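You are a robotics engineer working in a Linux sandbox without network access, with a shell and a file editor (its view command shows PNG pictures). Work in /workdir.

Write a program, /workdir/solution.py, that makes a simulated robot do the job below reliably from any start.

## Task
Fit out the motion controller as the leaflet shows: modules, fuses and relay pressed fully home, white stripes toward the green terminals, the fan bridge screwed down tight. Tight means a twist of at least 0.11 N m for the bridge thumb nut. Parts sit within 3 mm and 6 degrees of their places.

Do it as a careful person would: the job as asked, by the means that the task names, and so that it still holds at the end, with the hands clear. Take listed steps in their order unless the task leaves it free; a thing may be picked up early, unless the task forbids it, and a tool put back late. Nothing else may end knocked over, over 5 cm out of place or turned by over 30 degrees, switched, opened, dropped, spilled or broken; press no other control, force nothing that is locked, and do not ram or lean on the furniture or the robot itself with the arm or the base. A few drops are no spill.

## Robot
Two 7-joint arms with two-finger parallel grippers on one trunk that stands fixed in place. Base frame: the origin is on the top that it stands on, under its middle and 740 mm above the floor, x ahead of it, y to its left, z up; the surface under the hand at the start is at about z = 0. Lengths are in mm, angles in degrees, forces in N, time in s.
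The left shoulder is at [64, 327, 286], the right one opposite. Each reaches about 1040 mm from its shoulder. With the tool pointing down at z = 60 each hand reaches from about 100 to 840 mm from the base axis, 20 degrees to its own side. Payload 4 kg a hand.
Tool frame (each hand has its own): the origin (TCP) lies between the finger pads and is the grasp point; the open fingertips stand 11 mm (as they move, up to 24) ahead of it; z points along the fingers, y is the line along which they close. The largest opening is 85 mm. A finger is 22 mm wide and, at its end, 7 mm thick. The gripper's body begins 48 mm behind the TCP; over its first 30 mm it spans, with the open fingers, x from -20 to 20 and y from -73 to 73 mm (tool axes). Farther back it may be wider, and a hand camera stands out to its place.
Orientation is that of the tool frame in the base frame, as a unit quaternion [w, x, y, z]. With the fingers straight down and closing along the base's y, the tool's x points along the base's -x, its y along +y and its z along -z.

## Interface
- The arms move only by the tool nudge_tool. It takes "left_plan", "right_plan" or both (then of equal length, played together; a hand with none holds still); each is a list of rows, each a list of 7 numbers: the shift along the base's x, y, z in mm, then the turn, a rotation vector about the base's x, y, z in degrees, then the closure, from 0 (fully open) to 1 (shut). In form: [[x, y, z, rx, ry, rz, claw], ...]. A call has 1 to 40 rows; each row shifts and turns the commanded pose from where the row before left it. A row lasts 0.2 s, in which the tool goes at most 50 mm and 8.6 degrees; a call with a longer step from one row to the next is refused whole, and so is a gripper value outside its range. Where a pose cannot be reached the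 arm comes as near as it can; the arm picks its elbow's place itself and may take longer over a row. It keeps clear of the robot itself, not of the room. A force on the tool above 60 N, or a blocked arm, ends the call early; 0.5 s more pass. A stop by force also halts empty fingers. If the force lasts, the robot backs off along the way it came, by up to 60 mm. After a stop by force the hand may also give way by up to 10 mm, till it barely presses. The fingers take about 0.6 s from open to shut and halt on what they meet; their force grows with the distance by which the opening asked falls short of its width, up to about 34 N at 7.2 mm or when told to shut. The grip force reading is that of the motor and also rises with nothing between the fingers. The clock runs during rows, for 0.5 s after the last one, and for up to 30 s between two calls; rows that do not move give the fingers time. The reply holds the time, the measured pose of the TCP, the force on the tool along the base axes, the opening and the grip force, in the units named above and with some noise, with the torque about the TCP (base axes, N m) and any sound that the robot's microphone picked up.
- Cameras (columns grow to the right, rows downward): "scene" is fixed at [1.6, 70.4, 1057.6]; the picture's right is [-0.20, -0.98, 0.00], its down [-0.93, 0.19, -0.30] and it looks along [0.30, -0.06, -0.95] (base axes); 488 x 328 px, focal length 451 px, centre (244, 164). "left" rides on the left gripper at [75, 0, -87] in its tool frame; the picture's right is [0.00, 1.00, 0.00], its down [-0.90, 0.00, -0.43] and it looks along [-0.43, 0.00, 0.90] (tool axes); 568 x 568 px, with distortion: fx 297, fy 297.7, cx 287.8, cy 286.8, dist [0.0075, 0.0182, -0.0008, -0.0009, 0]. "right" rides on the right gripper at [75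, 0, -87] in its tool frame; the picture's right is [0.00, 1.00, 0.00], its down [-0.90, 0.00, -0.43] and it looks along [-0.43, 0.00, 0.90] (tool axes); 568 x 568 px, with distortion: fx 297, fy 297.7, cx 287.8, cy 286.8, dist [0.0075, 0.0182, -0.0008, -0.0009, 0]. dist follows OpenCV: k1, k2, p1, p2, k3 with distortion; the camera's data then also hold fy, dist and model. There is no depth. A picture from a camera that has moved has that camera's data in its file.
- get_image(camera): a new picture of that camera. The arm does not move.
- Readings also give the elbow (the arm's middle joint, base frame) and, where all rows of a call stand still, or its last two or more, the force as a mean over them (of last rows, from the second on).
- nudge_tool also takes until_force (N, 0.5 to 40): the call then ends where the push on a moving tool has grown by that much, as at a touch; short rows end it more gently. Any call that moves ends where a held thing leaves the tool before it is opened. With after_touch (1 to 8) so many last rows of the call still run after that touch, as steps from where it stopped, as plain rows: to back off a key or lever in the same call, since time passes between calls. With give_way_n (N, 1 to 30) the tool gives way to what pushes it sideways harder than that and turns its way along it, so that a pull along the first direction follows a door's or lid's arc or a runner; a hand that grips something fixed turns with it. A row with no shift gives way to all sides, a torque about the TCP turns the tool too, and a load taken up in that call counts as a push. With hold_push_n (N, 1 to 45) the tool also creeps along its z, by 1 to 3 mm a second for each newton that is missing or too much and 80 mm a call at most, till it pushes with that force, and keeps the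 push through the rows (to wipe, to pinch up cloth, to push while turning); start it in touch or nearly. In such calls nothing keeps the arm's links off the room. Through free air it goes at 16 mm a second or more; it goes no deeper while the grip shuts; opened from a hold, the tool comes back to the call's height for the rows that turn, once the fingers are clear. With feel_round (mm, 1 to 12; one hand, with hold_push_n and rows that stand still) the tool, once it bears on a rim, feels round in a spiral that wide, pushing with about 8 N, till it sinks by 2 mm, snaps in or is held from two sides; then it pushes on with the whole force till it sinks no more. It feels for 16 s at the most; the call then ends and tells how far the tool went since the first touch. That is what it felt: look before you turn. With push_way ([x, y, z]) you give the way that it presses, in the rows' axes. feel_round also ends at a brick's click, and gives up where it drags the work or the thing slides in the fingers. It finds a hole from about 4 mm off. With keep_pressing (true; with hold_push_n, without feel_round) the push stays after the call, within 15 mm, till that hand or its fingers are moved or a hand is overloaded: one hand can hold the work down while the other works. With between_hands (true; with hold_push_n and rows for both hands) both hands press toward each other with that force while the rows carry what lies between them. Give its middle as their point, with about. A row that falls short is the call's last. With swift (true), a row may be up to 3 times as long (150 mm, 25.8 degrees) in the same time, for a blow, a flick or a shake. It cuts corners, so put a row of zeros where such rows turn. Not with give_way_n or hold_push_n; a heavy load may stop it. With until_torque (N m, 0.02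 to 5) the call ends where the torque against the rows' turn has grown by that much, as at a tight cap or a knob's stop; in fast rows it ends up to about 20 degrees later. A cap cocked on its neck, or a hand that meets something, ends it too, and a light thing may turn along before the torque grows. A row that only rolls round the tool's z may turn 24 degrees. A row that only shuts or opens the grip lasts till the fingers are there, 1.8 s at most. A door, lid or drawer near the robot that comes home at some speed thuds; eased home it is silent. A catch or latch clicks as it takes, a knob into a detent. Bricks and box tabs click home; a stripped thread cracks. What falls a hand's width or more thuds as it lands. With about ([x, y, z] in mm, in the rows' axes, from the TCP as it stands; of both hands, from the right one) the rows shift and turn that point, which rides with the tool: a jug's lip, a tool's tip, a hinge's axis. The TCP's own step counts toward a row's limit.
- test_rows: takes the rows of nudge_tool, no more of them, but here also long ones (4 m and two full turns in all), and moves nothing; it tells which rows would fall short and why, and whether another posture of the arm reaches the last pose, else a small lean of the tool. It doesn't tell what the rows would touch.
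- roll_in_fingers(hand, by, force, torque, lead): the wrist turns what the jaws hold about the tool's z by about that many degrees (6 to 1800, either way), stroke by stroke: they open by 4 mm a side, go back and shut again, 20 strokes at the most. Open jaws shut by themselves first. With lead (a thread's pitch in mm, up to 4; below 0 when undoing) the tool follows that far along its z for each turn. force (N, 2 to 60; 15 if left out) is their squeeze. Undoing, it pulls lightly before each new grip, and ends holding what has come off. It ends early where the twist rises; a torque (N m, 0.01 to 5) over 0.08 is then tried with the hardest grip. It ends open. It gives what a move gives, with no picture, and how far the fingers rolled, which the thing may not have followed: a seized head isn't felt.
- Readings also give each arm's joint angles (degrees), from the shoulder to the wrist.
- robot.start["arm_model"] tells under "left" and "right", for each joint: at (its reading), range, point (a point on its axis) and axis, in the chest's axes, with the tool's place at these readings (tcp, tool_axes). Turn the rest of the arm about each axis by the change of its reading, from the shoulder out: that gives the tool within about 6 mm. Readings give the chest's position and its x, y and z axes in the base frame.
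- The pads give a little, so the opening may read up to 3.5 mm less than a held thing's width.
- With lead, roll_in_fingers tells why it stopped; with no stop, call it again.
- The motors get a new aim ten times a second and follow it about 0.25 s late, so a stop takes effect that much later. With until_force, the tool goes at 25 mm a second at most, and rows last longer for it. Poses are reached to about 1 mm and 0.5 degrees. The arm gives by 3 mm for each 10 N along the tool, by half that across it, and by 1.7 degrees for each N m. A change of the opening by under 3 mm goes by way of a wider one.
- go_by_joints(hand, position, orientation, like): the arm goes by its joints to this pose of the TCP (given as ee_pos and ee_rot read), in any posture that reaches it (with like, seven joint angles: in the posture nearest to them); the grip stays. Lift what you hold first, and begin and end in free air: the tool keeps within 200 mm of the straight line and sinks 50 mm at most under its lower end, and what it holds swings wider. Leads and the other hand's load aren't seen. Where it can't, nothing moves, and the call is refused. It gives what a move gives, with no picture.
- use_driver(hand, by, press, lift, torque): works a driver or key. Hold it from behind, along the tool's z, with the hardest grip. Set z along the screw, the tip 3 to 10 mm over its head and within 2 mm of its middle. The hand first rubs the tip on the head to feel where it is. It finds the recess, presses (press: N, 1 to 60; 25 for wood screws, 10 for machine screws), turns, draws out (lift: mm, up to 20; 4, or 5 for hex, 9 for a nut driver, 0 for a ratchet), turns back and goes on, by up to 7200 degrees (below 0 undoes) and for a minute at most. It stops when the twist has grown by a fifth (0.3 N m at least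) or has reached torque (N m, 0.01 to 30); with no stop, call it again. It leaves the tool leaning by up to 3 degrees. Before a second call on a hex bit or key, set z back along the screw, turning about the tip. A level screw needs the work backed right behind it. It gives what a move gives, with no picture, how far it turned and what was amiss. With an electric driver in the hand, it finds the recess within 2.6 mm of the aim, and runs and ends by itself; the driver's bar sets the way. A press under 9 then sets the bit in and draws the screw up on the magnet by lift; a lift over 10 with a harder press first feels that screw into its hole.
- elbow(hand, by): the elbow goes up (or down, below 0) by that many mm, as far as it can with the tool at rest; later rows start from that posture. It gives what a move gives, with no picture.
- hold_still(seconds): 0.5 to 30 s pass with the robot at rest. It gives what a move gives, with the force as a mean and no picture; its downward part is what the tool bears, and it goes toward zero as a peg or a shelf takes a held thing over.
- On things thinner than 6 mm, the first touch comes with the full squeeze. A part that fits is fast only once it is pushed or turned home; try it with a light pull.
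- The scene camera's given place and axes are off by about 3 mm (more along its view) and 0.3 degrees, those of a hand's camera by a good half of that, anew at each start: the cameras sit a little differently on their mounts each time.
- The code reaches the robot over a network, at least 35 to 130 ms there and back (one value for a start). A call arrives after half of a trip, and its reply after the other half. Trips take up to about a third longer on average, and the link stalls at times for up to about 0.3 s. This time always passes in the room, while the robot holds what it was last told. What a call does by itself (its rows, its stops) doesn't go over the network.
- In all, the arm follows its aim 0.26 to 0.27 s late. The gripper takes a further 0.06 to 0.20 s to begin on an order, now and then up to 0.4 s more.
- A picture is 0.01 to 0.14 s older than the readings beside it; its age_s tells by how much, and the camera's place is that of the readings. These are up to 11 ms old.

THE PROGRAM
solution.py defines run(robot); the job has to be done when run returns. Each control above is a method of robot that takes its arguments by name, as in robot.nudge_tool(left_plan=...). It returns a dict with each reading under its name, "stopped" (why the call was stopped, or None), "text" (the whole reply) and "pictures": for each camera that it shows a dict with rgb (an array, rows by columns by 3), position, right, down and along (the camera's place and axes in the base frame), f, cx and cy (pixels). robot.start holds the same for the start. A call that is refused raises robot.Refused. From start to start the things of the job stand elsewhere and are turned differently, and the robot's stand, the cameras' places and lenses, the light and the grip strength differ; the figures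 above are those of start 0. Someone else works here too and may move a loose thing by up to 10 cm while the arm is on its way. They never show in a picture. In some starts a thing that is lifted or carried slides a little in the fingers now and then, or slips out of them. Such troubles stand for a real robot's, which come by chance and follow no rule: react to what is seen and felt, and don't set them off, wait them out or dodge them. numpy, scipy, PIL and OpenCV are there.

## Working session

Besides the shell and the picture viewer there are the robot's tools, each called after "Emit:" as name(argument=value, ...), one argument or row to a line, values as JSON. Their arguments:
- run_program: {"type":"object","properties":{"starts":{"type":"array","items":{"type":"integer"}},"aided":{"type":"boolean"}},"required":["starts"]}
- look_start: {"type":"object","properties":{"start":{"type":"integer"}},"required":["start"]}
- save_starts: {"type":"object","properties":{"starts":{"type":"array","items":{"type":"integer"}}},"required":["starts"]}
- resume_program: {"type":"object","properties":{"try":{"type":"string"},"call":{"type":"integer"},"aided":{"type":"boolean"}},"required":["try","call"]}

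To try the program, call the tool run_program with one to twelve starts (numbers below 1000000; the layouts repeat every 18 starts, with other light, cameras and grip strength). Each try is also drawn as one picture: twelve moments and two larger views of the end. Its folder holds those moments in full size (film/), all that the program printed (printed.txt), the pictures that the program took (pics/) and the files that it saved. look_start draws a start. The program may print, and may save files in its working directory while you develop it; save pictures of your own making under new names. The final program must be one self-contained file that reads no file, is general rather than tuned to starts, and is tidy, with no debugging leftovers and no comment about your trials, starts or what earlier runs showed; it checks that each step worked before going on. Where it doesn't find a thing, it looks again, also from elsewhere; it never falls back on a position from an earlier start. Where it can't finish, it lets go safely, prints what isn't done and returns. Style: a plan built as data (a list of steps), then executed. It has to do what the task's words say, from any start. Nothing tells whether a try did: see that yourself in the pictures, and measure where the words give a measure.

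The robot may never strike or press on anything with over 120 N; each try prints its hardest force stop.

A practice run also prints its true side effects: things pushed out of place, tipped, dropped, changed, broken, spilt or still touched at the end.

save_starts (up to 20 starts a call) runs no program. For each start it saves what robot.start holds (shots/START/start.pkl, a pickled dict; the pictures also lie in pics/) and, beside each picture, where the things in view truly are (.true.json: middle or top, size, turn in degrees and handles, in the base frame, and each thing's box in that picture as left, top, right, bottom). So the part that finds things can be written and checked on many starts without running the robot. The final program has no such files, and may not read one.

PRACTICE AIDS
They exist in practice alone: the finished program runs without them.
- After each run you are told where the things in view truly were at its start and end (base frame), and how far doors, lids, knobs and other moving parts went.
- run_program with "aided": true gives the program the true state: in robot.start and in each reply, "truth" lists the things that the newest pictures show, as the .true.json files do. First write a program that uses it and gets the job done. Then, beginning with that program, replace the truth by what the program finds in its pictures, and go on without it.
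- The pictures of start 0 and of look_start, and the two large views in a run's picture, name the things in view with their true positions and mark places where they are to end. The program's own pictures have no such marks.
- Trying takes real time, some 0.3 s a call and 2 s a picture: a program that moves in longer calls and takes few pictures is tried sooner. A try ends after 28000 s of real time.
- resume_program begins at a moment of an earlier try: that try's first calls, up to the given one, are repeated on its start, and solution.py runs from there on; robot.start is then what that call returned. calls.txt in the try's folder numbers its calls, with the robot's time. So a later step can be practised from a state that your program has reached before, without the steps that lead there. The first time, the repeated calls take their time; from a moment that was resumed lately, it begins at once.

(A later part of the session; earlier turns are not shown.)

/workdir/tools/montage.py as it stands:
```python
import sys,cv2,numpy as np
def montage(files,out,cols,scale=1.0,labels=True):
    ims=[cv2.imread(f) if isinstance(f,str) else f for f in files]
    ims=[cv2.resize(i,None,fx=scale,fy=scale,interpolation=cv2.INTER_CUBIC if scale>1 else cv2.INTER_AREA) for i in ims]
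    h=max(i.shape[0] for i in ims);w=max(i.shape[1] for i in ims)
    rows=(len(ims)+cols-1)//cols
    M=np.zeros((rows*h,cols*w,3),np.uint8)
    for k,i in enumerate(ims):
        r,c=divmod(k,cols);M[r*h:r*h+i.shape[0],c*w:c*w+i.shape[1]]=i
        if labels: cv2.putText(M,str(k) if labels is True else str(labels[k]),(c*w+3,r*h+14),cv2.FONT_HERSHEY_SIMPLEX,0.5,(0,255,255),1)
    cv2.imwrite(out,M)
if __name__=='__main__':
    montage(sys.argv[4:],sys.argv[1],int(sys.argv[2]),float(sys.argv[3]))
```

Emit:
run_program(
  starts=[0,2,3,4,5,6,9,10,12,13,16,17],
  aided=true,
)

```text
start 0: the program ran to its end; ended at 192 s after 103 calls; force stops 0; side effects: none; picture: runs/008_start0/film.png
truly, at the start (base frame, mm): motion controller middle [303.0, 44.0, 29.0], turned -177.0 degrees; brass spacer middle [466.0, 53.0, 15.0], turned -88.0 degrees; brass spacer middle [418.0, -168.0, 23.0], turned -166.0 degrees; fan bridge middle [388.0, -303.0, 12.0], turned -148.0 degrees; red driver module middle [347.0, 171.0, 11.0], turned -174.0 degrees; purple driver module middle [445.0, 103.0, 11.0], turned -149.0 degrees; red driver module middle [459.0, 173.0, 11.0], turned -95.0 degrees; purple driver module middle [178.0, 371.0, 11.0], turned 111.0 degrees; purple driver module middle [466.0, 14.0, 11.0], turned 164.0 degrees; blue fuse middle [366.0, 246.0, 11.0], turned -56.0 degrees; yellow fuse middle [410.0, 435.0, 3.0], turned 139.0 degrees; relay middle [227.0, 429.0, 15.0], turned -58.0 degrees; processor module middle [467.0, 271.0, 10.0], turned 165.0 degrees; radio module middle [237.0, 145.0, 10.0], turned 73.0 degrees; bridge thumb nut middle [201.0, -78.0, 8.0], turned 173.0 degrees; bridge thumb nut middle [333.0, -81.0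, 10.0], turned -20.0 degrees
truly, at the end (base frame, mm): motion controller middle [303.0, 44.0, 29.0], turned -177.0 degrees; brass spacer middle [466.0, 53.0, 15.0], turned -88.0 degrees; brass spacer middle [418.0, -168.0, 23.0], turned -166.0 degrees; fan bridge middle [388.0, -303.0, 12.0], turned -148.0 degrees; red driver module middle [347.0, 171.0, 11.0], turned -174.0 degrees; purple driver module middle [445.0, 103.0, 11.0], turned -149.0 degrees; red driver module middle [459.0, 173.0, 11.0], turned -95.0 degrees; purple driver module middle [178.0, 371.0, 11.0], turned 111.0 degrees; purple driver module middle [466.0, 14.0, 11.0], turned 164.0 degrees; blue fuse middle [366.0, 246.0, 11.0], turned -56.0 degrees; yellow fuse middle [410.0, 435.0, 3.0], turned 139.0 degrees; relay middle [227.0, 429.0, 15.0], turned -58.0 degrees; processor module middle [467.0, 271.0, 10.0], turned 165.0 degrees; radio module middle [237.0, 145.0, 10.0], turned 73.0 degrees; bridge thumb nut middle [201.0, -78.0, 8.0], turned 173.0 degrees; bridge thumb nut middle [333.0, -81.0, 10.0], turned -20.0 degrees
MOVE right None (np.float64(22.63713762824265), np.float64(0.11460328574120032)) [  71.4   68.9  -34.3   33.3 -147.9  -83.1 -149.6]

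start 2: the program ran to its end; ended at 199 s after 103 calls; force stops 0; side effects: none; picture: runs/008_start2/film.png
truly, at the start (base frame, mm): motion controller middle [338.0, -150.0, 29.0], turned -90.0 degrees; brass spacer middle [130.0, -143.0, 15.0], turned 100.0 degrees; brass spacer middle [527.0, -393.0, 15.0], turned -109.0 degrees; fan bridge middle [387.0, -466.0, 18.0], turned 74.0 degrees; red driver module middle [289.0, 203.0, 11.0], turned 111.0 degrees; purple driver module middle [190.0, -232.0, 11.0], turned 124.0 degrees; red driver module middle [462.0, -242.0, 11.0], turned -113.0 degrees; purple driver module middle [245.0, -83.0, 11.0], turned -105.0 degrees; purple driver module middle [320.0, 50.0, 19.0], turned -22.0 degrees; blue fuse middle [434.0, -88.0, 3.0], turned -52.0 degrees; yellow fuse middle [224.0, 2.0, 3.0], turned -162.0 degrees; relay middle [475.0, 118.0, 12.0], turned 96.0 degrees; processor module middle [195.0, 128.0, 10.0], turned -143.0 degrees; radio module middle [227.0, -165.0, 10.0], turned 15.0 degrees; bridge thumb nut middle [205.0, -312.0, 8.0], turned 140.0 degrees; bridge thumb nut middle [284.0, -526.0, 8.0], turned 172.0 degrees
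truly, at the end (base frame, mm): motion controller middle [338.0, -150.0, 29.0], turned -90.0 degrees; brass spacer middle [130.0, -143.0, 15.0], turned 100.0 degrees; brass spacer middle [527.0, -393.0, 15.0], turned -109.0 degrees; fan bridge middle [387.0, -466.0, 18.0], turned 74.0 degrees; red driver module middle [289.0, 203.0, 11.0], turned 111.0 degrees; purple driver module middle [190.0, -232.0, 11.0], turned 124.0 degrees; red driver module middle [462.0, -242.0, 11.0], turned -113.0 degrees; purple driver module middle [245.0, -83.0, 11.0], turned -105.0 degrees; purple driver module middle [320.0, 50.0, 19.0], turned -22.0 degrees; blue fuse middle [434.0, -88.0, 3.0], turned -52.0 degrees; yellow fuse middle [224.0, 2.0, 3.0], turned -162.0 degrees; relay middle [475.0, 118.0, 12.0], turned 96.0 degrees; processor module middle [195.0, 128.0, 10.0], turned -143.0 degrees; radio module middle [227.0, -165.0, 10.0], turned 15.0 degrees; bridge thumb nut middle [205.0, -312.0, 8.0], turned 140.0 degrees; bridge thumb nut middle [284.0, -526.0, 8.0], turned 172.0 degrees

start 3: the program ran to its end; ended at 203 s after 103 calls; force stops 0; side effects: none; picture: runs/008_start3/film.png
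truly, at the start (base frame, mm): motion controller middle [350.0, -154.0, 29.0], turned -94.0 degrees; brass spacer middle [235.0, -46.0, 15.0], turned -125.0 degrees; brass spacer middle [414.0, -305.0, 23.0], turned 110.0 degrees; fan bridge middle [375.0, -502.0, 14.0], turned 90.0 degrees; red driver module middle [218.0, 157.0, 11.0], turned 30.0 degrees; purple driver module middle [197.0, -216.0, 11.0], turned 108.0 degrees; red driver module middle [487.0, 57.0, 11.0], turned 49.0 degrees; purple driver module middle [468.0, -138.0, 11.0], turned 64.0 degrees; purple driver module middle [355.0, 46.0, 19.0], turned -89.0 degrees; blue fuse middle [459.0, -23.0, 3.0], turned 156.0 degrees; yellow fuse middle [282.0, 254.0, 3.0], turned -101.0 degrees; relay middle [398.0, -38.0, 15.0], turned 82.0 degrees; processor module middle [221.0, 65.0, 13.0], turned 142.0 degrees; radio module middle [319.0, 241.0, 10.0], turned -92.0 degrees; bridge thumb nut middle [295.0, -532.0, 8.0], turned 123.0 degrees; bridge thumb nut middle [179.0, -269.0, 8.0], turned -35.0 degrees
truly, at the end (base frame, mm): motion controller middle [350.0, -154.0, 29.0], turned -94.0 degrees; brass spacer middle [235.0, -46.0, 15.0], turned -125.0 degrees; brass spacer middle [414.0, -305.0, 23.0], turned 110.0 degrees; fan bridge middle [375.0, -502.0, 14.0], turned 90.0 degrees; red driver module middle [218.0, 157.0, 11.0], turned 30.0 degrees; purple driver module middle [197.0, -216.0, 11.0], turned 108.0 degrees; red driver module middle [487.0, 57.0, 11.0], turned 49.0 degrees; purple driver module middle [468.0, -138.0, 11.0], turned 64.0 degrees; purple driver module middle [355.0, 46.0, 19.0], turned -89.0 degrees; blue fuse middle [459.0, -23.0, 3.0], turned 156.0 degrees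; yellow fuse middle [282.0, 254.0, 3.0], turned -101.0 degrees; relay middle [398.0, -38.0, 15.0], turned 82.0 degrees; processor module middle [221.0, 65.0, 13.0], turned 142.0 degrees; radio module middle [319.0, 241.0, 10.0], turned -92.0 degrees; bridge thumb nut middle [295.0, -532.0, 8.0], turned 123.0 degrees; bridge thumb nut middle [179.0, -269.0, 8.0], turned -35.0 degrees
MOVE left None (np.float64(20.11044504728823), np.float64(0.163015359355904)) [  60.4   56.2  -37.1   66.2 -147.2  -67.4 -127.1]

start 4: the program ran to its end; ended at 203 s after 104 calls; force stops 0; side effects: none; picture: runs/008_start4/film.png
truly, at the start (base frame, mm): motion controller middle [338.0, -250.0, 29.0], turned -90.0 degrees; brass spacer middle [455.0, -150.0, 15.0], turned 65.0 degrees; brass spacer middle [244.0, -355.0, 15.0], turned 19.0 degrees; fan bridge middle [420.0, -560.0, 19.0], turned -22.0 degrees; red driver module middle [454.0, -8.0, 11.0], turned -133.0 degrees; purple driver module middle [382.0, 117.0, 11.0], turned 137.0 degrees; red driver module middle [234.0, -4.0, 11.0], turned -180.0 degrees; purple driver module middle [478.0, -225.0, 11.0], turned 20.0 degrees; purple driver module middle [392.0, -27.0, 19.0], turned 151.0 degrees; blue fuse middle [424.0, -104.0, 11.0], turned -97.0 degrees; yellow fuse middle [266.0, 124.0, 3.0], turned 100.0 degrees; relay middle [207.0, 102.0, 15.0], turned 43.0 degrees; processor module middle [176.0, 46.0, 10.0], turned 68.0 degrees; radio module middle [213.0, -98.0, 10.0], turned 71.0 degrees; bridge thumb nut middle [312.0, -459.0, 16.0], turned 122.0 degrees; bridge thumb nut middle [438.0, -280.0, 8.0], turned 83.0 degrees
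truly, at the end (base frame, mm): motion controller middle [338.0, -250.0, 29.0], turned -90.0 degrees; brass spacer middle [455.0, -150.0, 15.0], turned 65.0 degrees; brass spacer middle [244.0, -355.0, 15.0], turned 19.0 degrees; fan bridge middle [420.0, -560.0, 19.0], turned -22.0 degrees; red driver module middle [454.0, -8.0, 11.0], turned -133.0 degrees; purple driver module middle [382.0, 117.0, 11.0], turned 137.0 degrees; red driver module middle [234.0, -4.0, 11.0], turned -180.0 degrees; purple driver module middle [478.0, -225.0, 11.0], turned 20.0 degrees; purple driver module middle [392.0, -27.0, 19.0], turned 151.0 degrees; blue fuse middle [424.0, -104.0, 11.0], turned -97.0 degrees; yellow fuse middle [266.0, 124.0, 3.0], turned 100.0 degrees; relay middle [207.0, 102.0, 15.0], turned 43.0 degrees; processor module middle [176.0, 46.0, 10.0], turned 68.0 degrees; radio module middle [213.0, -98.0, 10.0], turned 71.0 degrees; bridge thumb nut middle [312.0, -459.0, 16.0], turned 122.0 degrees; bridge thumb nut middle [438.0, -280.0, 8.0], turned 83.0 degrees
MOVE left None (np.float64(3.1288975694324055), np.float64(0.28654891468031135)) [  44.    42.   -41.9  100.6 -145.1  -51.1  -71.2]
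REF [-2.740e+01  3.400e+00  1.900e+00  1.123e+02  1.000e-01  6.430e+01
 -1.206e+02] [ 44.  30.  89. 111. 148. -72. -14.] it found no way there; nothing moved
MOVE right None (np.float64(3.679673898594817), np.float64(0.256272788559905)) [ 70.5  34.4  -1.2 101.7   0.9  44.1  17.8]

start 5: the program ran to its end; ended at 184 s after 103 calls; force stops 0; side effects: none; picture: runs/008_start5/film.png
truly, at the start (base frame, mm): motion controller middle [288.0, 0.0, 29.0], turned -90.0 degrees; brass spacer middle [392.0, -42.0, 15.0], turned 27.0 degrees; brass spacer middle [428.0, -36.0, 15.0], turned 4.0 degrees; fan bridge middle [263.0, -377.0, 13.0], turned 167.0 degrees; red driver module middle [269.0, 362.0, 11.0], turned 147.0 degrees; purple driver module middle [355.0, 170.0, 19.0], turned 99.0 degrees; red driver module middle [420.0, 160.0, 11.0], turned -128.0 degrees; purple driver module middle [392.0, 70.0, 11.0], turned -41.0 degrees; purple driver module middle [418.0, 225.0, 11.0], turned -64.0 degrees; blue fuse middle [360.0, 327.0, 11.0], turned 93.0 degrees; yellow fuse middle [129.0, 205.0, 3.0], turned -64.0 degrees; relay middle [184.0, 121.0, 15.0], turned -139.0 degrees; processor module middle [353.0, 229.0, 19.0], turned 68.0 degrees; radio module middle [182.0, -12.0, 10.0], turned -133.0 degrees; bridge thumb nut middle [103.0, -180.0, 8.0], turned 161.0 degrees; bridge thumb nut middle [157.0, 53.0, 8.0], turned -33.0 degrees
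truly, at the end (base frame, mm): motion controller middle [288.0, 0.0, 29.0], turned -90.0 degrees; brass spacer middle [392.0, -42.0, 15.0], turned 27.0 degrees; brass spacer middle [428.0, -36.0, 15.0], turned 4.0 degrees; fan bridge middle [263.0, -377.0, 13.0], turned 167.0 degrees; red driver module middle [269.0, 362.0, 11.0], turned 147.0 degrees; purple driver module middle [355.0, 170.0, 19.0], turned 99.0 degrees; red driver module middle [420.0, 160.0, 11.0], turned -128.0 degrees; purple driver module middle [392.0, 70.0, 11.0], turned -41.0 degrees; purple driver module middle [418.0, 225.0, 11.0], turned -64.0 degrees; blue fuse middle [360.0, 327.0, 11.0], turned 93.0 degrees; yellow fuse middle [129.0, 205.0, 3.0], turned -64.0 degrees; relay middle [184.0, 121.0, 15.0], turned -139.0 degrees; processor module middle [353.0, 229.0, 19.0], turned 68.0 degrees; radio module middle [182.0, -12.0, 10.0], turned -133.0 degrees; bridge thumb nut middle [103.0, -180.0, 8.0], turned 161.0 degrees; bridge thumb nut middle [157.0, 53.0, 8.0], turned -33.0 degrees
MOVE left None (np.float64(3.8418745424597054), np.float64(0.28069028705868665)) [  -6.3   32.5  -47.6  123.7 -141.5  -39.8  -67.7]
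MOVE right None (np.float64(3.2015621187164243), np.float64(0.1475121016158085)) [  48.4   43.8  -43.1   97.9 -143.6  -53.1 -136.1]

start 6: the program ran to its end; ended at 198 s after 103 calls; force stops 0; side effects: none; picture: runs/008_start6/film.png
truly, at the start (base frame, mm): motion controller middle [255.0, -138.0, 29.0], turned -174.0 degrees; brass spacer middle [421.0, -260.0, 15.0], turned 106.0 degrees; brass spacer middle [470.0, -188.0, 15.0], turned -128.0 degrees; fan bridge middle [348.0, -415.0, 24.0], turned 0.0 degrees; red driver module middle [218.0, 174.0, 11.0], turned 143.0 degrees; purple driver module middle [465.0, -12.0, 10.0], turned 173.0 degrees; red driver module middle [200.0, -277.0, 11.0], turned -93.0 degrees; purple driver module middle [445.0, -42.0, 11.0], turned -51.0 degrees; purple driver module middle [312.0, -6.0, 19.0], turned -5.0 degrees; blue fuse middle [182.0, 105.0, 3.0], turned 46.0 degrees; yellow fuse middle [384.0, 103.0, 21.0], turned 87.0 degrees; relay middle [364.0, 157.0, 23.0], turned -84.0 degrees; processor module middle [208.0, -6.0, 10.0], turned 108.0 degrees; radio module middle [171.0, 59.0, 10.0], turned -30.0 degrees; bridge thumb nut middle [361.0, -539.0, 8.0], turned -80.0 degrees; bridge thumb nut middle [457.0, -279.0, 8.0], turned -94.0 degrees
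truly, at the end (base frame, mm): motion controller middle [255.0, -138.0, 29.0], turned -174.0 degrees; brass spacer middle [421.0, -260.0, 15.0], turned 106.0 degrees; brass spacer middle [470.0, -188.0, 15.0], turned -128.0 degrees; fan bridge middle [348.0, -415.0, 24.0], turned 0.0 degrees; red driver module middle [218.0, 174.0, 11.0], turned 143.0 degrees; purple driver module middle [465.0, -12.0, 10.0], turned 173.0 degrees; red driver module middle [200.0, -277.0, 11.0], turned -93.0 degrees; purple driver module middle [445.0, -42.0, 11.0], turned -51.0 degrees; purple driver module middle [312.0, -6.0, 19.0], turned -5.0 degrees; blue fuse middle [182.0, 105.0, 3.0], turned 46.0 degrees; yellow fuse middle [384.0, 103.0, 21.0], turned 87.0 degrees; relay middle [364.0, 157.0, 23.0], turned -84.0 degrees; processor module middle [208.0, -6.0, 10.0], turned 108.0 degrees; radio module middle [171.0, 59.0, 10.0], turned -30.0 degrees; bridge thumb nut middle [361.0, -539.0, 8.0], turned -80.0 degrees; bridge thumb nut middle [457.0, -279.0, 8.0], turned -94.0 degrees
MOVE left None (np.float64(5.195190083144213), np.float64(0.27257881630313097)) [  61.7   58.3  -36.5   60.9 -147.2  -70.2 -125.2]

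start 9: the program ran to its end; ended at 191 s after 95 calls; force stops 0; side effects: none; picture: runs/008_start9/film.png
truly, at the start (base frame, mm): motion controller middle [370.0, -185.0, 29.0], turned -180.0 degrees; fan bridge middle [353.0, -467.0, 15.0], turned 94.0 degrees; red driver module middle [458.0, 65.0, 11.0], turned 69.0 degrees; purple driver module middle [209.0, -96.0, 11.0], turned -59.0 degrees; red driver module middle [461.0, 1.0, 11.0], turned -62.0 degrees; purple driver module middle [258.0, 258.0, 8.0], turned 110.0 degrees; purple driver module middle [250.0, 148.0, 19.0], turned 153.0 degrees; blue fuse middle [475.0, 165.0, 3.0], turned -9.0 degrees; yellow fuse middle [413.0, -31.0, 3.0], turned -139.0 degrees; relay middle [371.0, 142.0, 24.0], turned 94.0 degrees; processor module middle [198.0, 105.0, 10.0], turned -51.0 degrees; radio module middle [280.0, 223.0, 10.0], turned 91.0 degrees; bridge thumb nut middle [200.0, -367.0, 8.0], turned -52.0 degrees; bridge thumb nut middle [449.0, -437.0, 16.0], turned 95.0 degrees; controller leaflet middle [633.0, -119.0, 133.0], turned -90.0 degrees; fan parts board middle [348.0, -375.0, 10.0], turned -90.0 degrees
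truly, at the end (base frame, mm): motion controller middle [370.0, -185.0, 29.0], turned -180.0 degrees; brass spacer middle [227.0, -228.0, 15.0], turned -146.0 degrees; fan bridge middle [353.0, -467.0, 15.0], turned 94.0 degrees; red driver module middle [458.0, 65.0, 11.0], turned 69.0 degrees; purple driver module middle [209.0, -96.0, 11.0], turned -59.0 degrees; red driver module middle [461.0, 1.0, 11.0], turned -62.0 degrees; purple driver module middle [258.0, 258.0, 8.0], turned 110.0 degrees; purple driver module middle [250.0, 148.0, 19.0], turned 153.0 degrees; blue fuse middle [475.0, 165.0, 3.0], turned -9.0 degrees; yellow fuse middle [413.0, -31.0, 3.0], turned -139.0 degrees; relay middle [371.0, 142.0, 24.0], turned 94.0 degrees; processor module middle [198.0, 105.0, 10.0], turned -51.0 degrees; radio module middle [280.0, 223.0, 10.0], turned 91.0 degrees; bridge thumb nut middle [200.0, -367.0, 8.0], turned -52.0 degrees; bridge thumb nut middle [449.0, -437.0, 16.0], turned 95.0 degrees; fan parts board middle [348.0, -375.0, 10.0], turned -90.0 degrees

start 10: the program ran to its end; ended at 189 s after 103 calls; force stops 0; side effects: none; picture: runs/008_start10/film.png
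truly, at the start (base frame, mm): motion controller middle [338.0, 0.0, 29.0], turned -90.0 degrees; brass spacer middle [558.0, -233.0, 15.0], turned 98.0 degrees; brass spacer middle [200.0, -288.0, 15.0], turned 63.0 degrees; fan bridge middle [288.0, -348.0, 18.0], turned -85.0 degrees; red driver module middle [306.0, 414.0, 11.0], turned 97.0 degrees; purple driver module middle [216.0, 381.0, 11.0], turned 60.0 degrees; red driver module middle [196.0, 14.0, 11.0], turned -112.0 degrees; purple driver module middle [484.0, 279.0, 11.0], turned 68.0 degrees; purple driver module middle [245.0, -107.0, 11.0], turned -56.0 degrees; blue fuse middle [236.0, 128.0, 3.0], turned 29.0 degrees; yellow fuse middle [364.0, 227.0, 11.0], turned 26.0 degrees; relay middle [469.0, 235.0, 15.0], turned 74.0 degrees; processor module middle [451.0, 109.0, 10.0], turned -126.0 degrees; radio module middle [364.0, 284.0, 18.0], turned 11.0 degrees; bridge thumb nut middle [436.0, -205.0, 16.0], turned -175.0 degrees; bridge thumb nut middle [458.0, -83.0, 8.0], turned -117.0 degrees
truly, at the end (base frame, mm): motion controller middle [338.0, 0.0, 29.0], turned -90.0 degrees; brass spacer middle [558.0, -233.0, 15.0], turned 98.0 degrees; brass spacer middle [200.0, -288.0, 15.0], turned 63.0 degrees; fan bridge middle [288.0, -348.0, 18.0], turned -85.0 degrees; red driver module middle [306.0, 414.0, 11.0], turned 97.0 degrees; purple driver module middle [216.0, 381.0, 11.0], turned 60.0 degrees; red driver module middle [196.0, 14.0, 11.0], turned -112.0 degrees; purple driver module middle [484.0, 279.0, 11.0], turned 68.0 degrees; purple driver module middle [245.0, -107.0, 11.0], turned -56.0 degrees; blue fuse middle [236.0, 128.0, 3.0], turned 29.0 degrees; yellow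 fuse middle [364.0, 227.0, 11.0], turned 26.0 degrees; relay middle [469.0, 235.0, 15.0], turned 74.0 degrees; processor module middle [451.0, 109.0, 10.0], turned -126.0 degrees; radio module middle [364.0, 284.0, 18.0], turned 11.0 degrees; bridge thumb nut middle [436.0, -205.0, 16.0], turned -175.0 degrees; bridge thumb nut middle [458.0, -83.0, 8.0], turned -117.0 degrees
MOVE left None (np.float64(9.213034245024833), np.float64(0.11595654231532242)) [  62.3   59.3  -35.7   58.  -148.1  -71.3 -123.8]
MOVE left None (np.float64(3.1591137997862586), np.float64(0.19275689961209988)) [ -21.1   26.5  -38.9  128.8 -149.7  -33.7 -100.4]

start 12: the program ran to its end; ended at 206 s after 103 calls; force stops 0; side effects: none; picture: runs/008_start12/film.png
truly, at the start (base frame, mm): motion controller middle [338.0, -100.0, 29.0], turned -90.0 degrees; brass spacer middle [209.0, -373.0, 15.0], turned 130.0 degrees; brass spacer middle [218.0, -184.0, 15.0], turned -16.0 degrees; fan bridge middle [391.0, -469.0, 13.0], turned 146.0 degrees; red driver module middle [435.0, 11.0, 11.0], turned -148.0 degrees; purple driver module middle [308.0, 285.0, 11.0], turned -9.0 degrees; red driver module middle [193.0, -30.0, 11.0], turned 121.0 degrees; purple driver module middle [435.0, -93.0, 11.0], turned 148.0 degrees; purple driver module middle [212.0, 68.0, 10.0], turned -41.0 degrees; blue fuse middle [376.0, 231.0, 11.0], turned 80.0 degrees; yellow fuse middle [268.0, 257.0, 3.0], turned 117.0 degrees; relay middle [202.0, 142.0, 12.0], turned -165.0 degrees; processor module middle [357.0, 160.0, 18.0], turned 166.0 degrees; radio module middle [289.0, 45.0, 18.0], turned 164.0 degrees; bridge thumb nut middle [263.0, -421.0, 16.0], turned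 -1.0 degrees; bridge thumb nut middle [407.0, -317.0, 16.0], turned -153.0 degrees
truly, at the end (base frame, mm): motion controller middle [338.0, -100.0, 29.0], turned -90.0 degrees; brass spacer middle [209.0, -373.0, 15.0], turned 130.0 degrees; brass spacer middle [218.0, -184.0, 15.0], turned -16.0 degrees; fan bridge middle [391.0, -469.0, 13.0], turned 146.0 degrees; red driver module middle [435.0, 11.0, 11.0], turned -148.0 degrees; purple driver module middle [308.0, 285.0, 11.0], turned -9.0 degrees; red driver module middle [193.0, -30.0, 11.0], turned 121.0 degrees; purple driver module middle [435.0, -93.0, 11.0], turned 148.0 degrees; purple driver module middle [212.0, 68.0, 10.0], turned -41.0 degrees; blue fuse middle [376.0, 231.0, 11.0], turned 80.0 degrees; yellow fuse middle [268.0, 257.0, 3.0], turned 117.0 degrees; relay middle [202.0, 142.0, 12.0], turned -165.0 degrees; processor module middle [357.0, 160.0, 18.0], turned 166.0 degrees; radio module middle [289.0, 45.0, 18.0], turned 164.0 degrees; bridge thumb nut middle [263.0, -421.0, 16.0], turned -1.0 degrees; bridge thumb nut middle [407.0, -317.0, 16.0], turned -153.0 degrees
MOVE left None (np.float64(4.3936928287144745), np.float64(0.15566676776515914)) [ -18.8   33.8  -52.8  125.9 -150.2  -52.1 -114.8]
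MOVE right None (np.float64(3.813135192987535), np.float64(0.1907014347694741)) [ 73.4  37.9   0.   93.6  -0.1  48.5 -13.2]

start 13: the program ran to its end; ended at 207 s after 103 calls; force stops 0; side effects: none; picture: runs/008_start13/film.png
truly, at the start (base frame, mm): motion controller middle [338.0, 69.0, 29.0], turned -90.0 degrees; brass spacer middle [492.0, -240.0, 15.0], turned -18.0 degrees; brass spacer middle [244.0, -44.0, 15.0], turned -153.0 degrees; fan bridge middle [292.0, -350.0, 17.0], turned -64.0 degrees; red driver module middle [481.0, 299.0, 11.0], turned -97.0 degrees; purple driver module middle [306.0, 310.0, 19.0], turned -85.0 degrees; red driver module middle [268.0, 433.0, 11.0], turned -107.0 degrees; purple driver module middle [447.0, 48.0, 11.0], turned 121.0 degrees; purple driver module middle [219.0, 352.0, 11.0], turned -115.0 degrees; blue fuse middle [419.0, 428.0, 3.0], turned 65.0 degrees; yellow fuse middle [461.0, 398.0, 3.0], turned 152.0 degrees; relay middle [345.0, 444.0, 15.0], turned -136.0 degrees; processor module middle [382.0, 279.0, 18.0], turned -92.0 degrees; radio module middle [477.0, 349.0, 10.0], turned 20.0 degrees; bridge thumb nut middle [224.0, 39.0, 8.0], turned -136.0 degrees; bridge thumb nut middle [236.0, 82.0, 8.0], turned -81.0 degrees
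truly, at the end (base frame, mm): motion controller middle [338.0, 69.0, 29.0], turned -90.0 degrees; brass spacer middle [492.0, -240.0, 15.0], turned -18.0 degrees; brass spacer middle [244.0, -44.0, 15.0], turned -153.0 degrees; fan bridge middle [292.0, -350.0, 17.0], turned -64.0 degrees; red driver module middle [481.0, 299.0, 11.0], turned -97.0 degrees; purple driver module middle [306.0, 310.0, 19.0], turned -85.0 degrees; red driver module middle [268.0, 433.0, 11.0], turned -107.0 degrees; purple driver module middle [447.0, 48.0, 11.0], turned 121.0 degrees; purple driver module middle [219.0, 352.0, 11.0], turned -115.0 degrees; blue fuse middle [419.0, 428.0, 3.0], turned 65.0 degrees; yellow fuse middle [461.0, 398.0, 3.0], turned 152.0 degrees; relay middle [345.0, 444.0, 15.0], turned -136.0 degrees; processor module middle [382.0, 279.0, 18.0], turned -92.0 degrees; radio module middle [477.0, 349.0, 10.0], turned 20.0 degrees; bridge thumb nut middle [224.0, 39.0, 8.0], turned -136.0 degrees; bridge thumb nut middle [236.0, 82.0, 8.0], turned -81.0 degrees

start 16: the program ran to its end; ended at 197 s after 103 calls; force stops 0; side effects: none; picture: runs/008_start16/film.png
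truly, at the start (base frame, mm): motion controller middle [230.0, 97.0, 29.0], turned -148.0 degrees; brass spacer middle [391.0, -117.0, 23.0], turned -33.0 degrees; brass spacer middle [378.0, -6.0, 15.0], turned -99.0 degrees; fan bridge middle [328.0, -250.0, 8.0], turned -5.0 degrees; red driver module middle [266.0, 460.0, 11.0], turned 123.0 degrees; purple driver module middle [250.0, 401.0, 19.0], turned -5.0 degrees; red driver module middle [422.0, 152.0, 11.0], turned 120.0 degrees; purple driver module middle [353.0, 424.0, 19.0], turned 79.0 degrees; purple driver module middle [337.0, 499.0, 11.0], turned -93.0 degrees; blue fuse middle [377.0, 74.0, 3.0], turned 77.0 degrees; yellow fuse middle [300.0, 486.0, 3.0], turned 79.0 degrees; relay middle [150.0, 405.0, 12.0], turned -7.0 degrees; processor module middle [408.0, 256.0, 10.0], turned -80.0 degrees; radio module middle [412.0, 388.0, 10.0], turned -41.0 degrees; bridge thumb nut middle [153.0, -173.0, 8.0], turned -84.0 degrees; bridge thumb nut middle [106.0, -86.0, 8.0], turned -11.0 degrees
truly, at the end (base frame, mm): motion controller middle [230.0, 97.0, 29.0], turned -148.0 degrees; brass spacer middle [391.0, -117.0, 23.0], turned -33.0 degrees; brass spacer middle [378.0, -6.0, 15.0], turned -99.0 degrees; fan bridge middle [328.0, -250.0, 8.0], turned -5.0 degrees; red driver module middle [266.0, 460.0, 11.0], turned 123.0 degrees; purple driver module middle [250.0, 401.0, 19.0], turned -5.0 degrees; red driver module middle [422.0, 152.0, 11.0], turned 120.0 degrees; purple driver module middle [353.0, 424.0, 19.0], turned 79.0 degrees; purple driver module middle [337.0, 499.0, 11.0], turned -93.0 degrees; blue fuse middle [377.0, 74.0, 3.0], turned 77.0 degrees; yellow fuse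 middle [300.0, 486.0, 3.0], turned 79.0 degrees; relay middle [150.0, 405.0, 12.0], turned -7.0 degrees; processor module middle [408.0, 256.0, 10.0], turned -80.0 degrees; radio module middle [412.0, 388.0, 10.0], turned -41.0 degrees; bridge thumb nut middle [153.0, -173.0, 8.0], turned -84.0 degrees; bridge thumb nut middle [106.0, -86.0, 8.0], turned -11.0 degrees
MOVE left None (np.float64(4.887739763939955), np.float64(0.2923592177047476)) [  6.8  18.1  49.3 141.4 -28.6  29.7 -83.4]
MOVE left None (np.float64(3.7815340802377877), np.float64(0.11459152083185899)) [ 26.4  29.7   0.6 111.2  -0.4  39.  -25.7]
MOVE left None (np.float64(3.0495901363954), np.float64(0.24294993780671872)) [ -9.7  20.7  30.5 133.2 -21.3  30.4 -32.8]
MOVE right None (np.float64(4.1158231254513336), np.float64(0.28069028705868665)) [  18.7   41.4  -42.4  101.3 -144.9  -51.1  -76.7]

start 17: the program ran to its end; ended at 205 s after 103 calls; force stops 0; side effects: none; picture: runs/008_start17/film.png
truly, at the start (base frame, mm): motion controller middle [342.0, -47.0, 29.0], turned -89.0 degrees; brass spacer middle [470.0, -206.0, 15.0], turned -42.0 degrees; brass spacer middle [450.0, -149.0, 15.0], turned -65.0 degrees; fan bridge middle [411.0, -371.0, 18.0], turned -144.0 degrees; red driver module middle [181.0, 201.0, 11.0], turned 48.0 degrees; purple driver module middle [248.0, 343.0, 11.0], turned 15.0 degrees; red driver module middle [454.0, -20.0, 11.0], turned 177.0 degrees; purple driver module middle [393.0, 314.0, 8.0], turned 81.0 degrees; purple driver module middle [460.0, -67.0, 11.0], turned -178.0 degrees; blue fuse middle [463.0, 182.0, 3.0], turned 155.0 degrees; yellow fuse middle [421.0, 216.0, 11.0], turned 120.0 degrees; relay middle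 [333.0, 366.0, 15.0], turned -89.0 degrees; processor module middle [220.0, 43.0, 10.0], turned 97.0 degrees; radio module middle [238.0, -20.0, 10.0], turned -15.0 degrees; bridge thumb nut middle [435.0, -195.0, 16.0], turned 25.0 degrees; bridge thumb nut middle [200.0, -155.0, 8.0], turned -105.0 degrees
truly, at the end (base frame, mm): motion controller middle [342.0, -47.0, 29.0], turned -89.0 degrees; brass spacer middle [470.0, -206.0, 15.0], turned -42.0 degrees; brass spacer middle [450.0, -149.0, 15.0], turned -65.0 degrees; fan bridge middle [411.0, -371.0, 18.0], turned -144.0 degrees; red driver module middle [181.0, 201.0, 11.0], turned 48.0 degrees; purple driver module middle [248.0, 343.0, 11.0], turned 15.0 degrees; red driver module middle [454.0, -20.0, 11.0], turned 177.0 degrees; purple driver module middle [393.0, 314.0, 8.0], turned 81.0 degrees; blue fuse middle [463.0, 182.0, 3.0], turned 155.0 degrees; yellow fuse middle [421.0, 216.0, 11.0], turned 120.0 degrees; relay middle [333.0, 366.0, 15.0], turned -89.0 degrees; processor module middle [220.0, 43.0, 10.0], turned 97.0 degrees; radio module middle [238.0, -20.0, 10.0], turned -15.0 degrees; bridge thumb nut middle [435.0, -195.0, 16.0], turned 25.0 degrees; bridge thumb nut middle [200.0, -155.0, 8.0], turned -105.0 degrees; fan parts board middle [348.0, -275.0, 10.0], turned -90.0 degrees
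```

```bash
cd /workdir; grep -l . runs/008_start*/printed.txt | wc -l; for s in 0 2 3 4 5 6 9 10 12 13 16 17; do echo $s $(stat -c %y runs/008_start$s/pics/000_left.png | cut -c12-19) $(stat -c %y runs/008_start$s/solution.py | cut -c12-19) $(stat -c %y runs/008_start$s/shots.pkl | cut -c12-19); done; df -h . | tail -1; du -sh runs
```

```text
8
0 00:00:00 19:18:57 19:25:22
2 00:00:00 19:18:01 19:25:01
3 00:00:00 19:19:51 19:26:02
4 00:00:00 19:18:01 19:24:56
5 00:00:00 19:19:45 19:25:54
6 00:00:00 19:18:53 19:25:25
9 00:00:00 19:18:01 19:24:32
10 00:00:00 19:19:55 19:25:55
12 00:00:00 19:18:47 19:25:38
13 00:00:00 19:18:54 19:25:33
16 00:00:00 19:19:57 19:25:54
17 00:00:00 19:18:00 19:25:08
/dev/vda        252G  2.1G   80G   3% /
697M	runs
```

```bash
cd /workdir; cat > tools/data.py <<'E'
import pickle,cv2,numpy as np,sys
sys.path.insert(0,'/workdir/tools');sys.path.insert(0,'/workdir')
from montage import montage
np.set_printoptions(suppress=True,linewidth=160,precision=2)
STARTS=[0,2,3,4,5,6,9,10,12,13,16,17]
def load(s):
    import glob
    D=pickle.load(open(sorted(glob.glob(f'/workdir/runs/00[89]_start{s}/shots.pkl'))[0],'rb'))
    for p in D['shots']: p['rgb']=cv2.imdecode(p['png'],1)
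    return D
def bright(im,k=210): return (255*np.clip(im/k,0,1)**.75).astype(np.uint8)[...,::-1].copy()
E
python3 - <<'E'
import sys;sys.path.insert(0,'tools')
from data import *
ims=[];L=[]
for s in STARTS:
    D=load(s)
    for t in D['truth']:
        if (t['tilt']>5 and 'bridge' !=t['name'][-6:] and not('fuse' in t['name'] and t['centre'][2]<5)) or (t['centre'][2]>20 and 'fuse' in t['name']):
            for p in D['shots']:
                if p['tag']==t['name']+'|%d,%d'%tuple(t['centre'][:2]):
                    q=np.c_[p['right'],p['down'],p['along']].T@(np.array(t['centre'])-p['position']);u,v=(q[:2]/q[2]*297+287).astype(int)
                    ims.append(cv2.resize(bright(p['rgb'][max(v-45,0):v+45,u-45:u+45]),(140,140),interpolation=cv2.INTER_CUBIC));L.append(f"{s} T{t['tilt']}")
montage(ims,'tmp/m.png',10,1,L)
E
```

```text
(no output)
```

View /workdir/tmp/m.png

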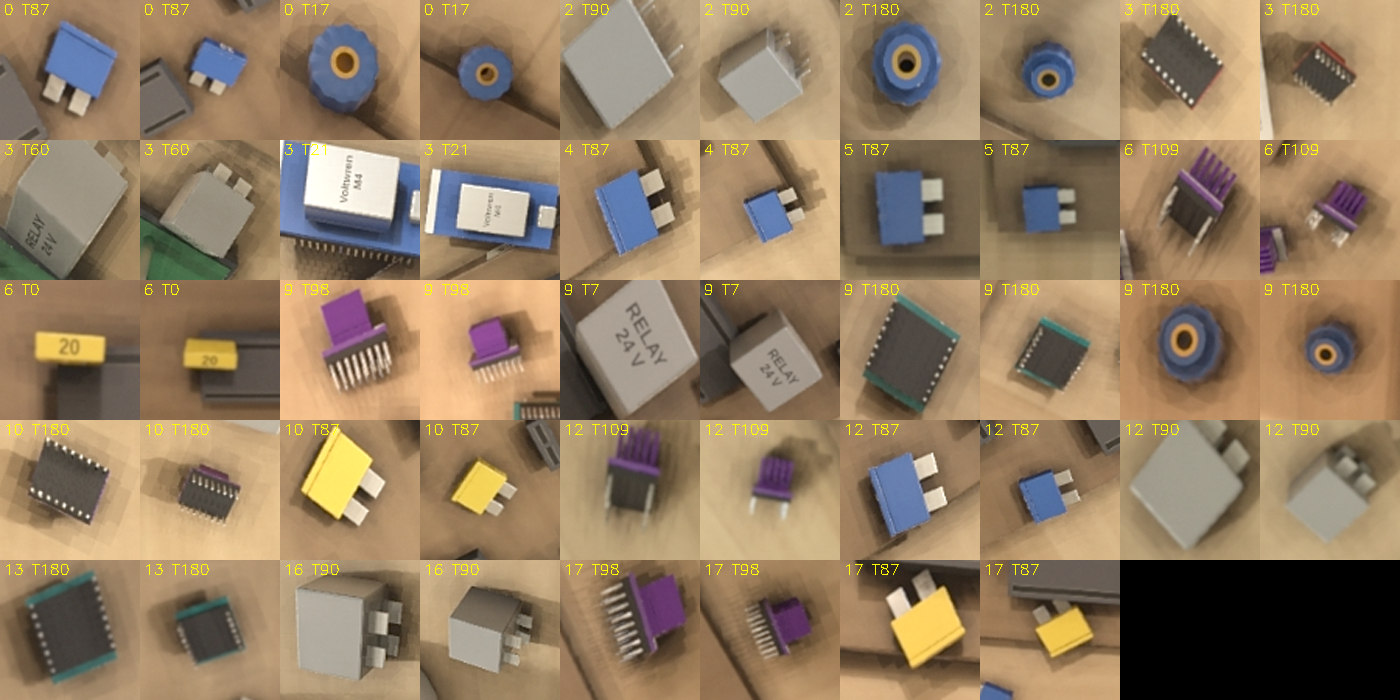

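```bash
cd /workdir; python3 - <<'E'
import sys;sys.path.insert(0,'tools')
from data import *
D=load(13)
ims=[p['rgb'][:480,:,::-1].copy() for p in D['shots'] if p['tag']=='survey']
montage(ims,'tmp/m.png',4,.7)
E
```

```text
(no output)
```

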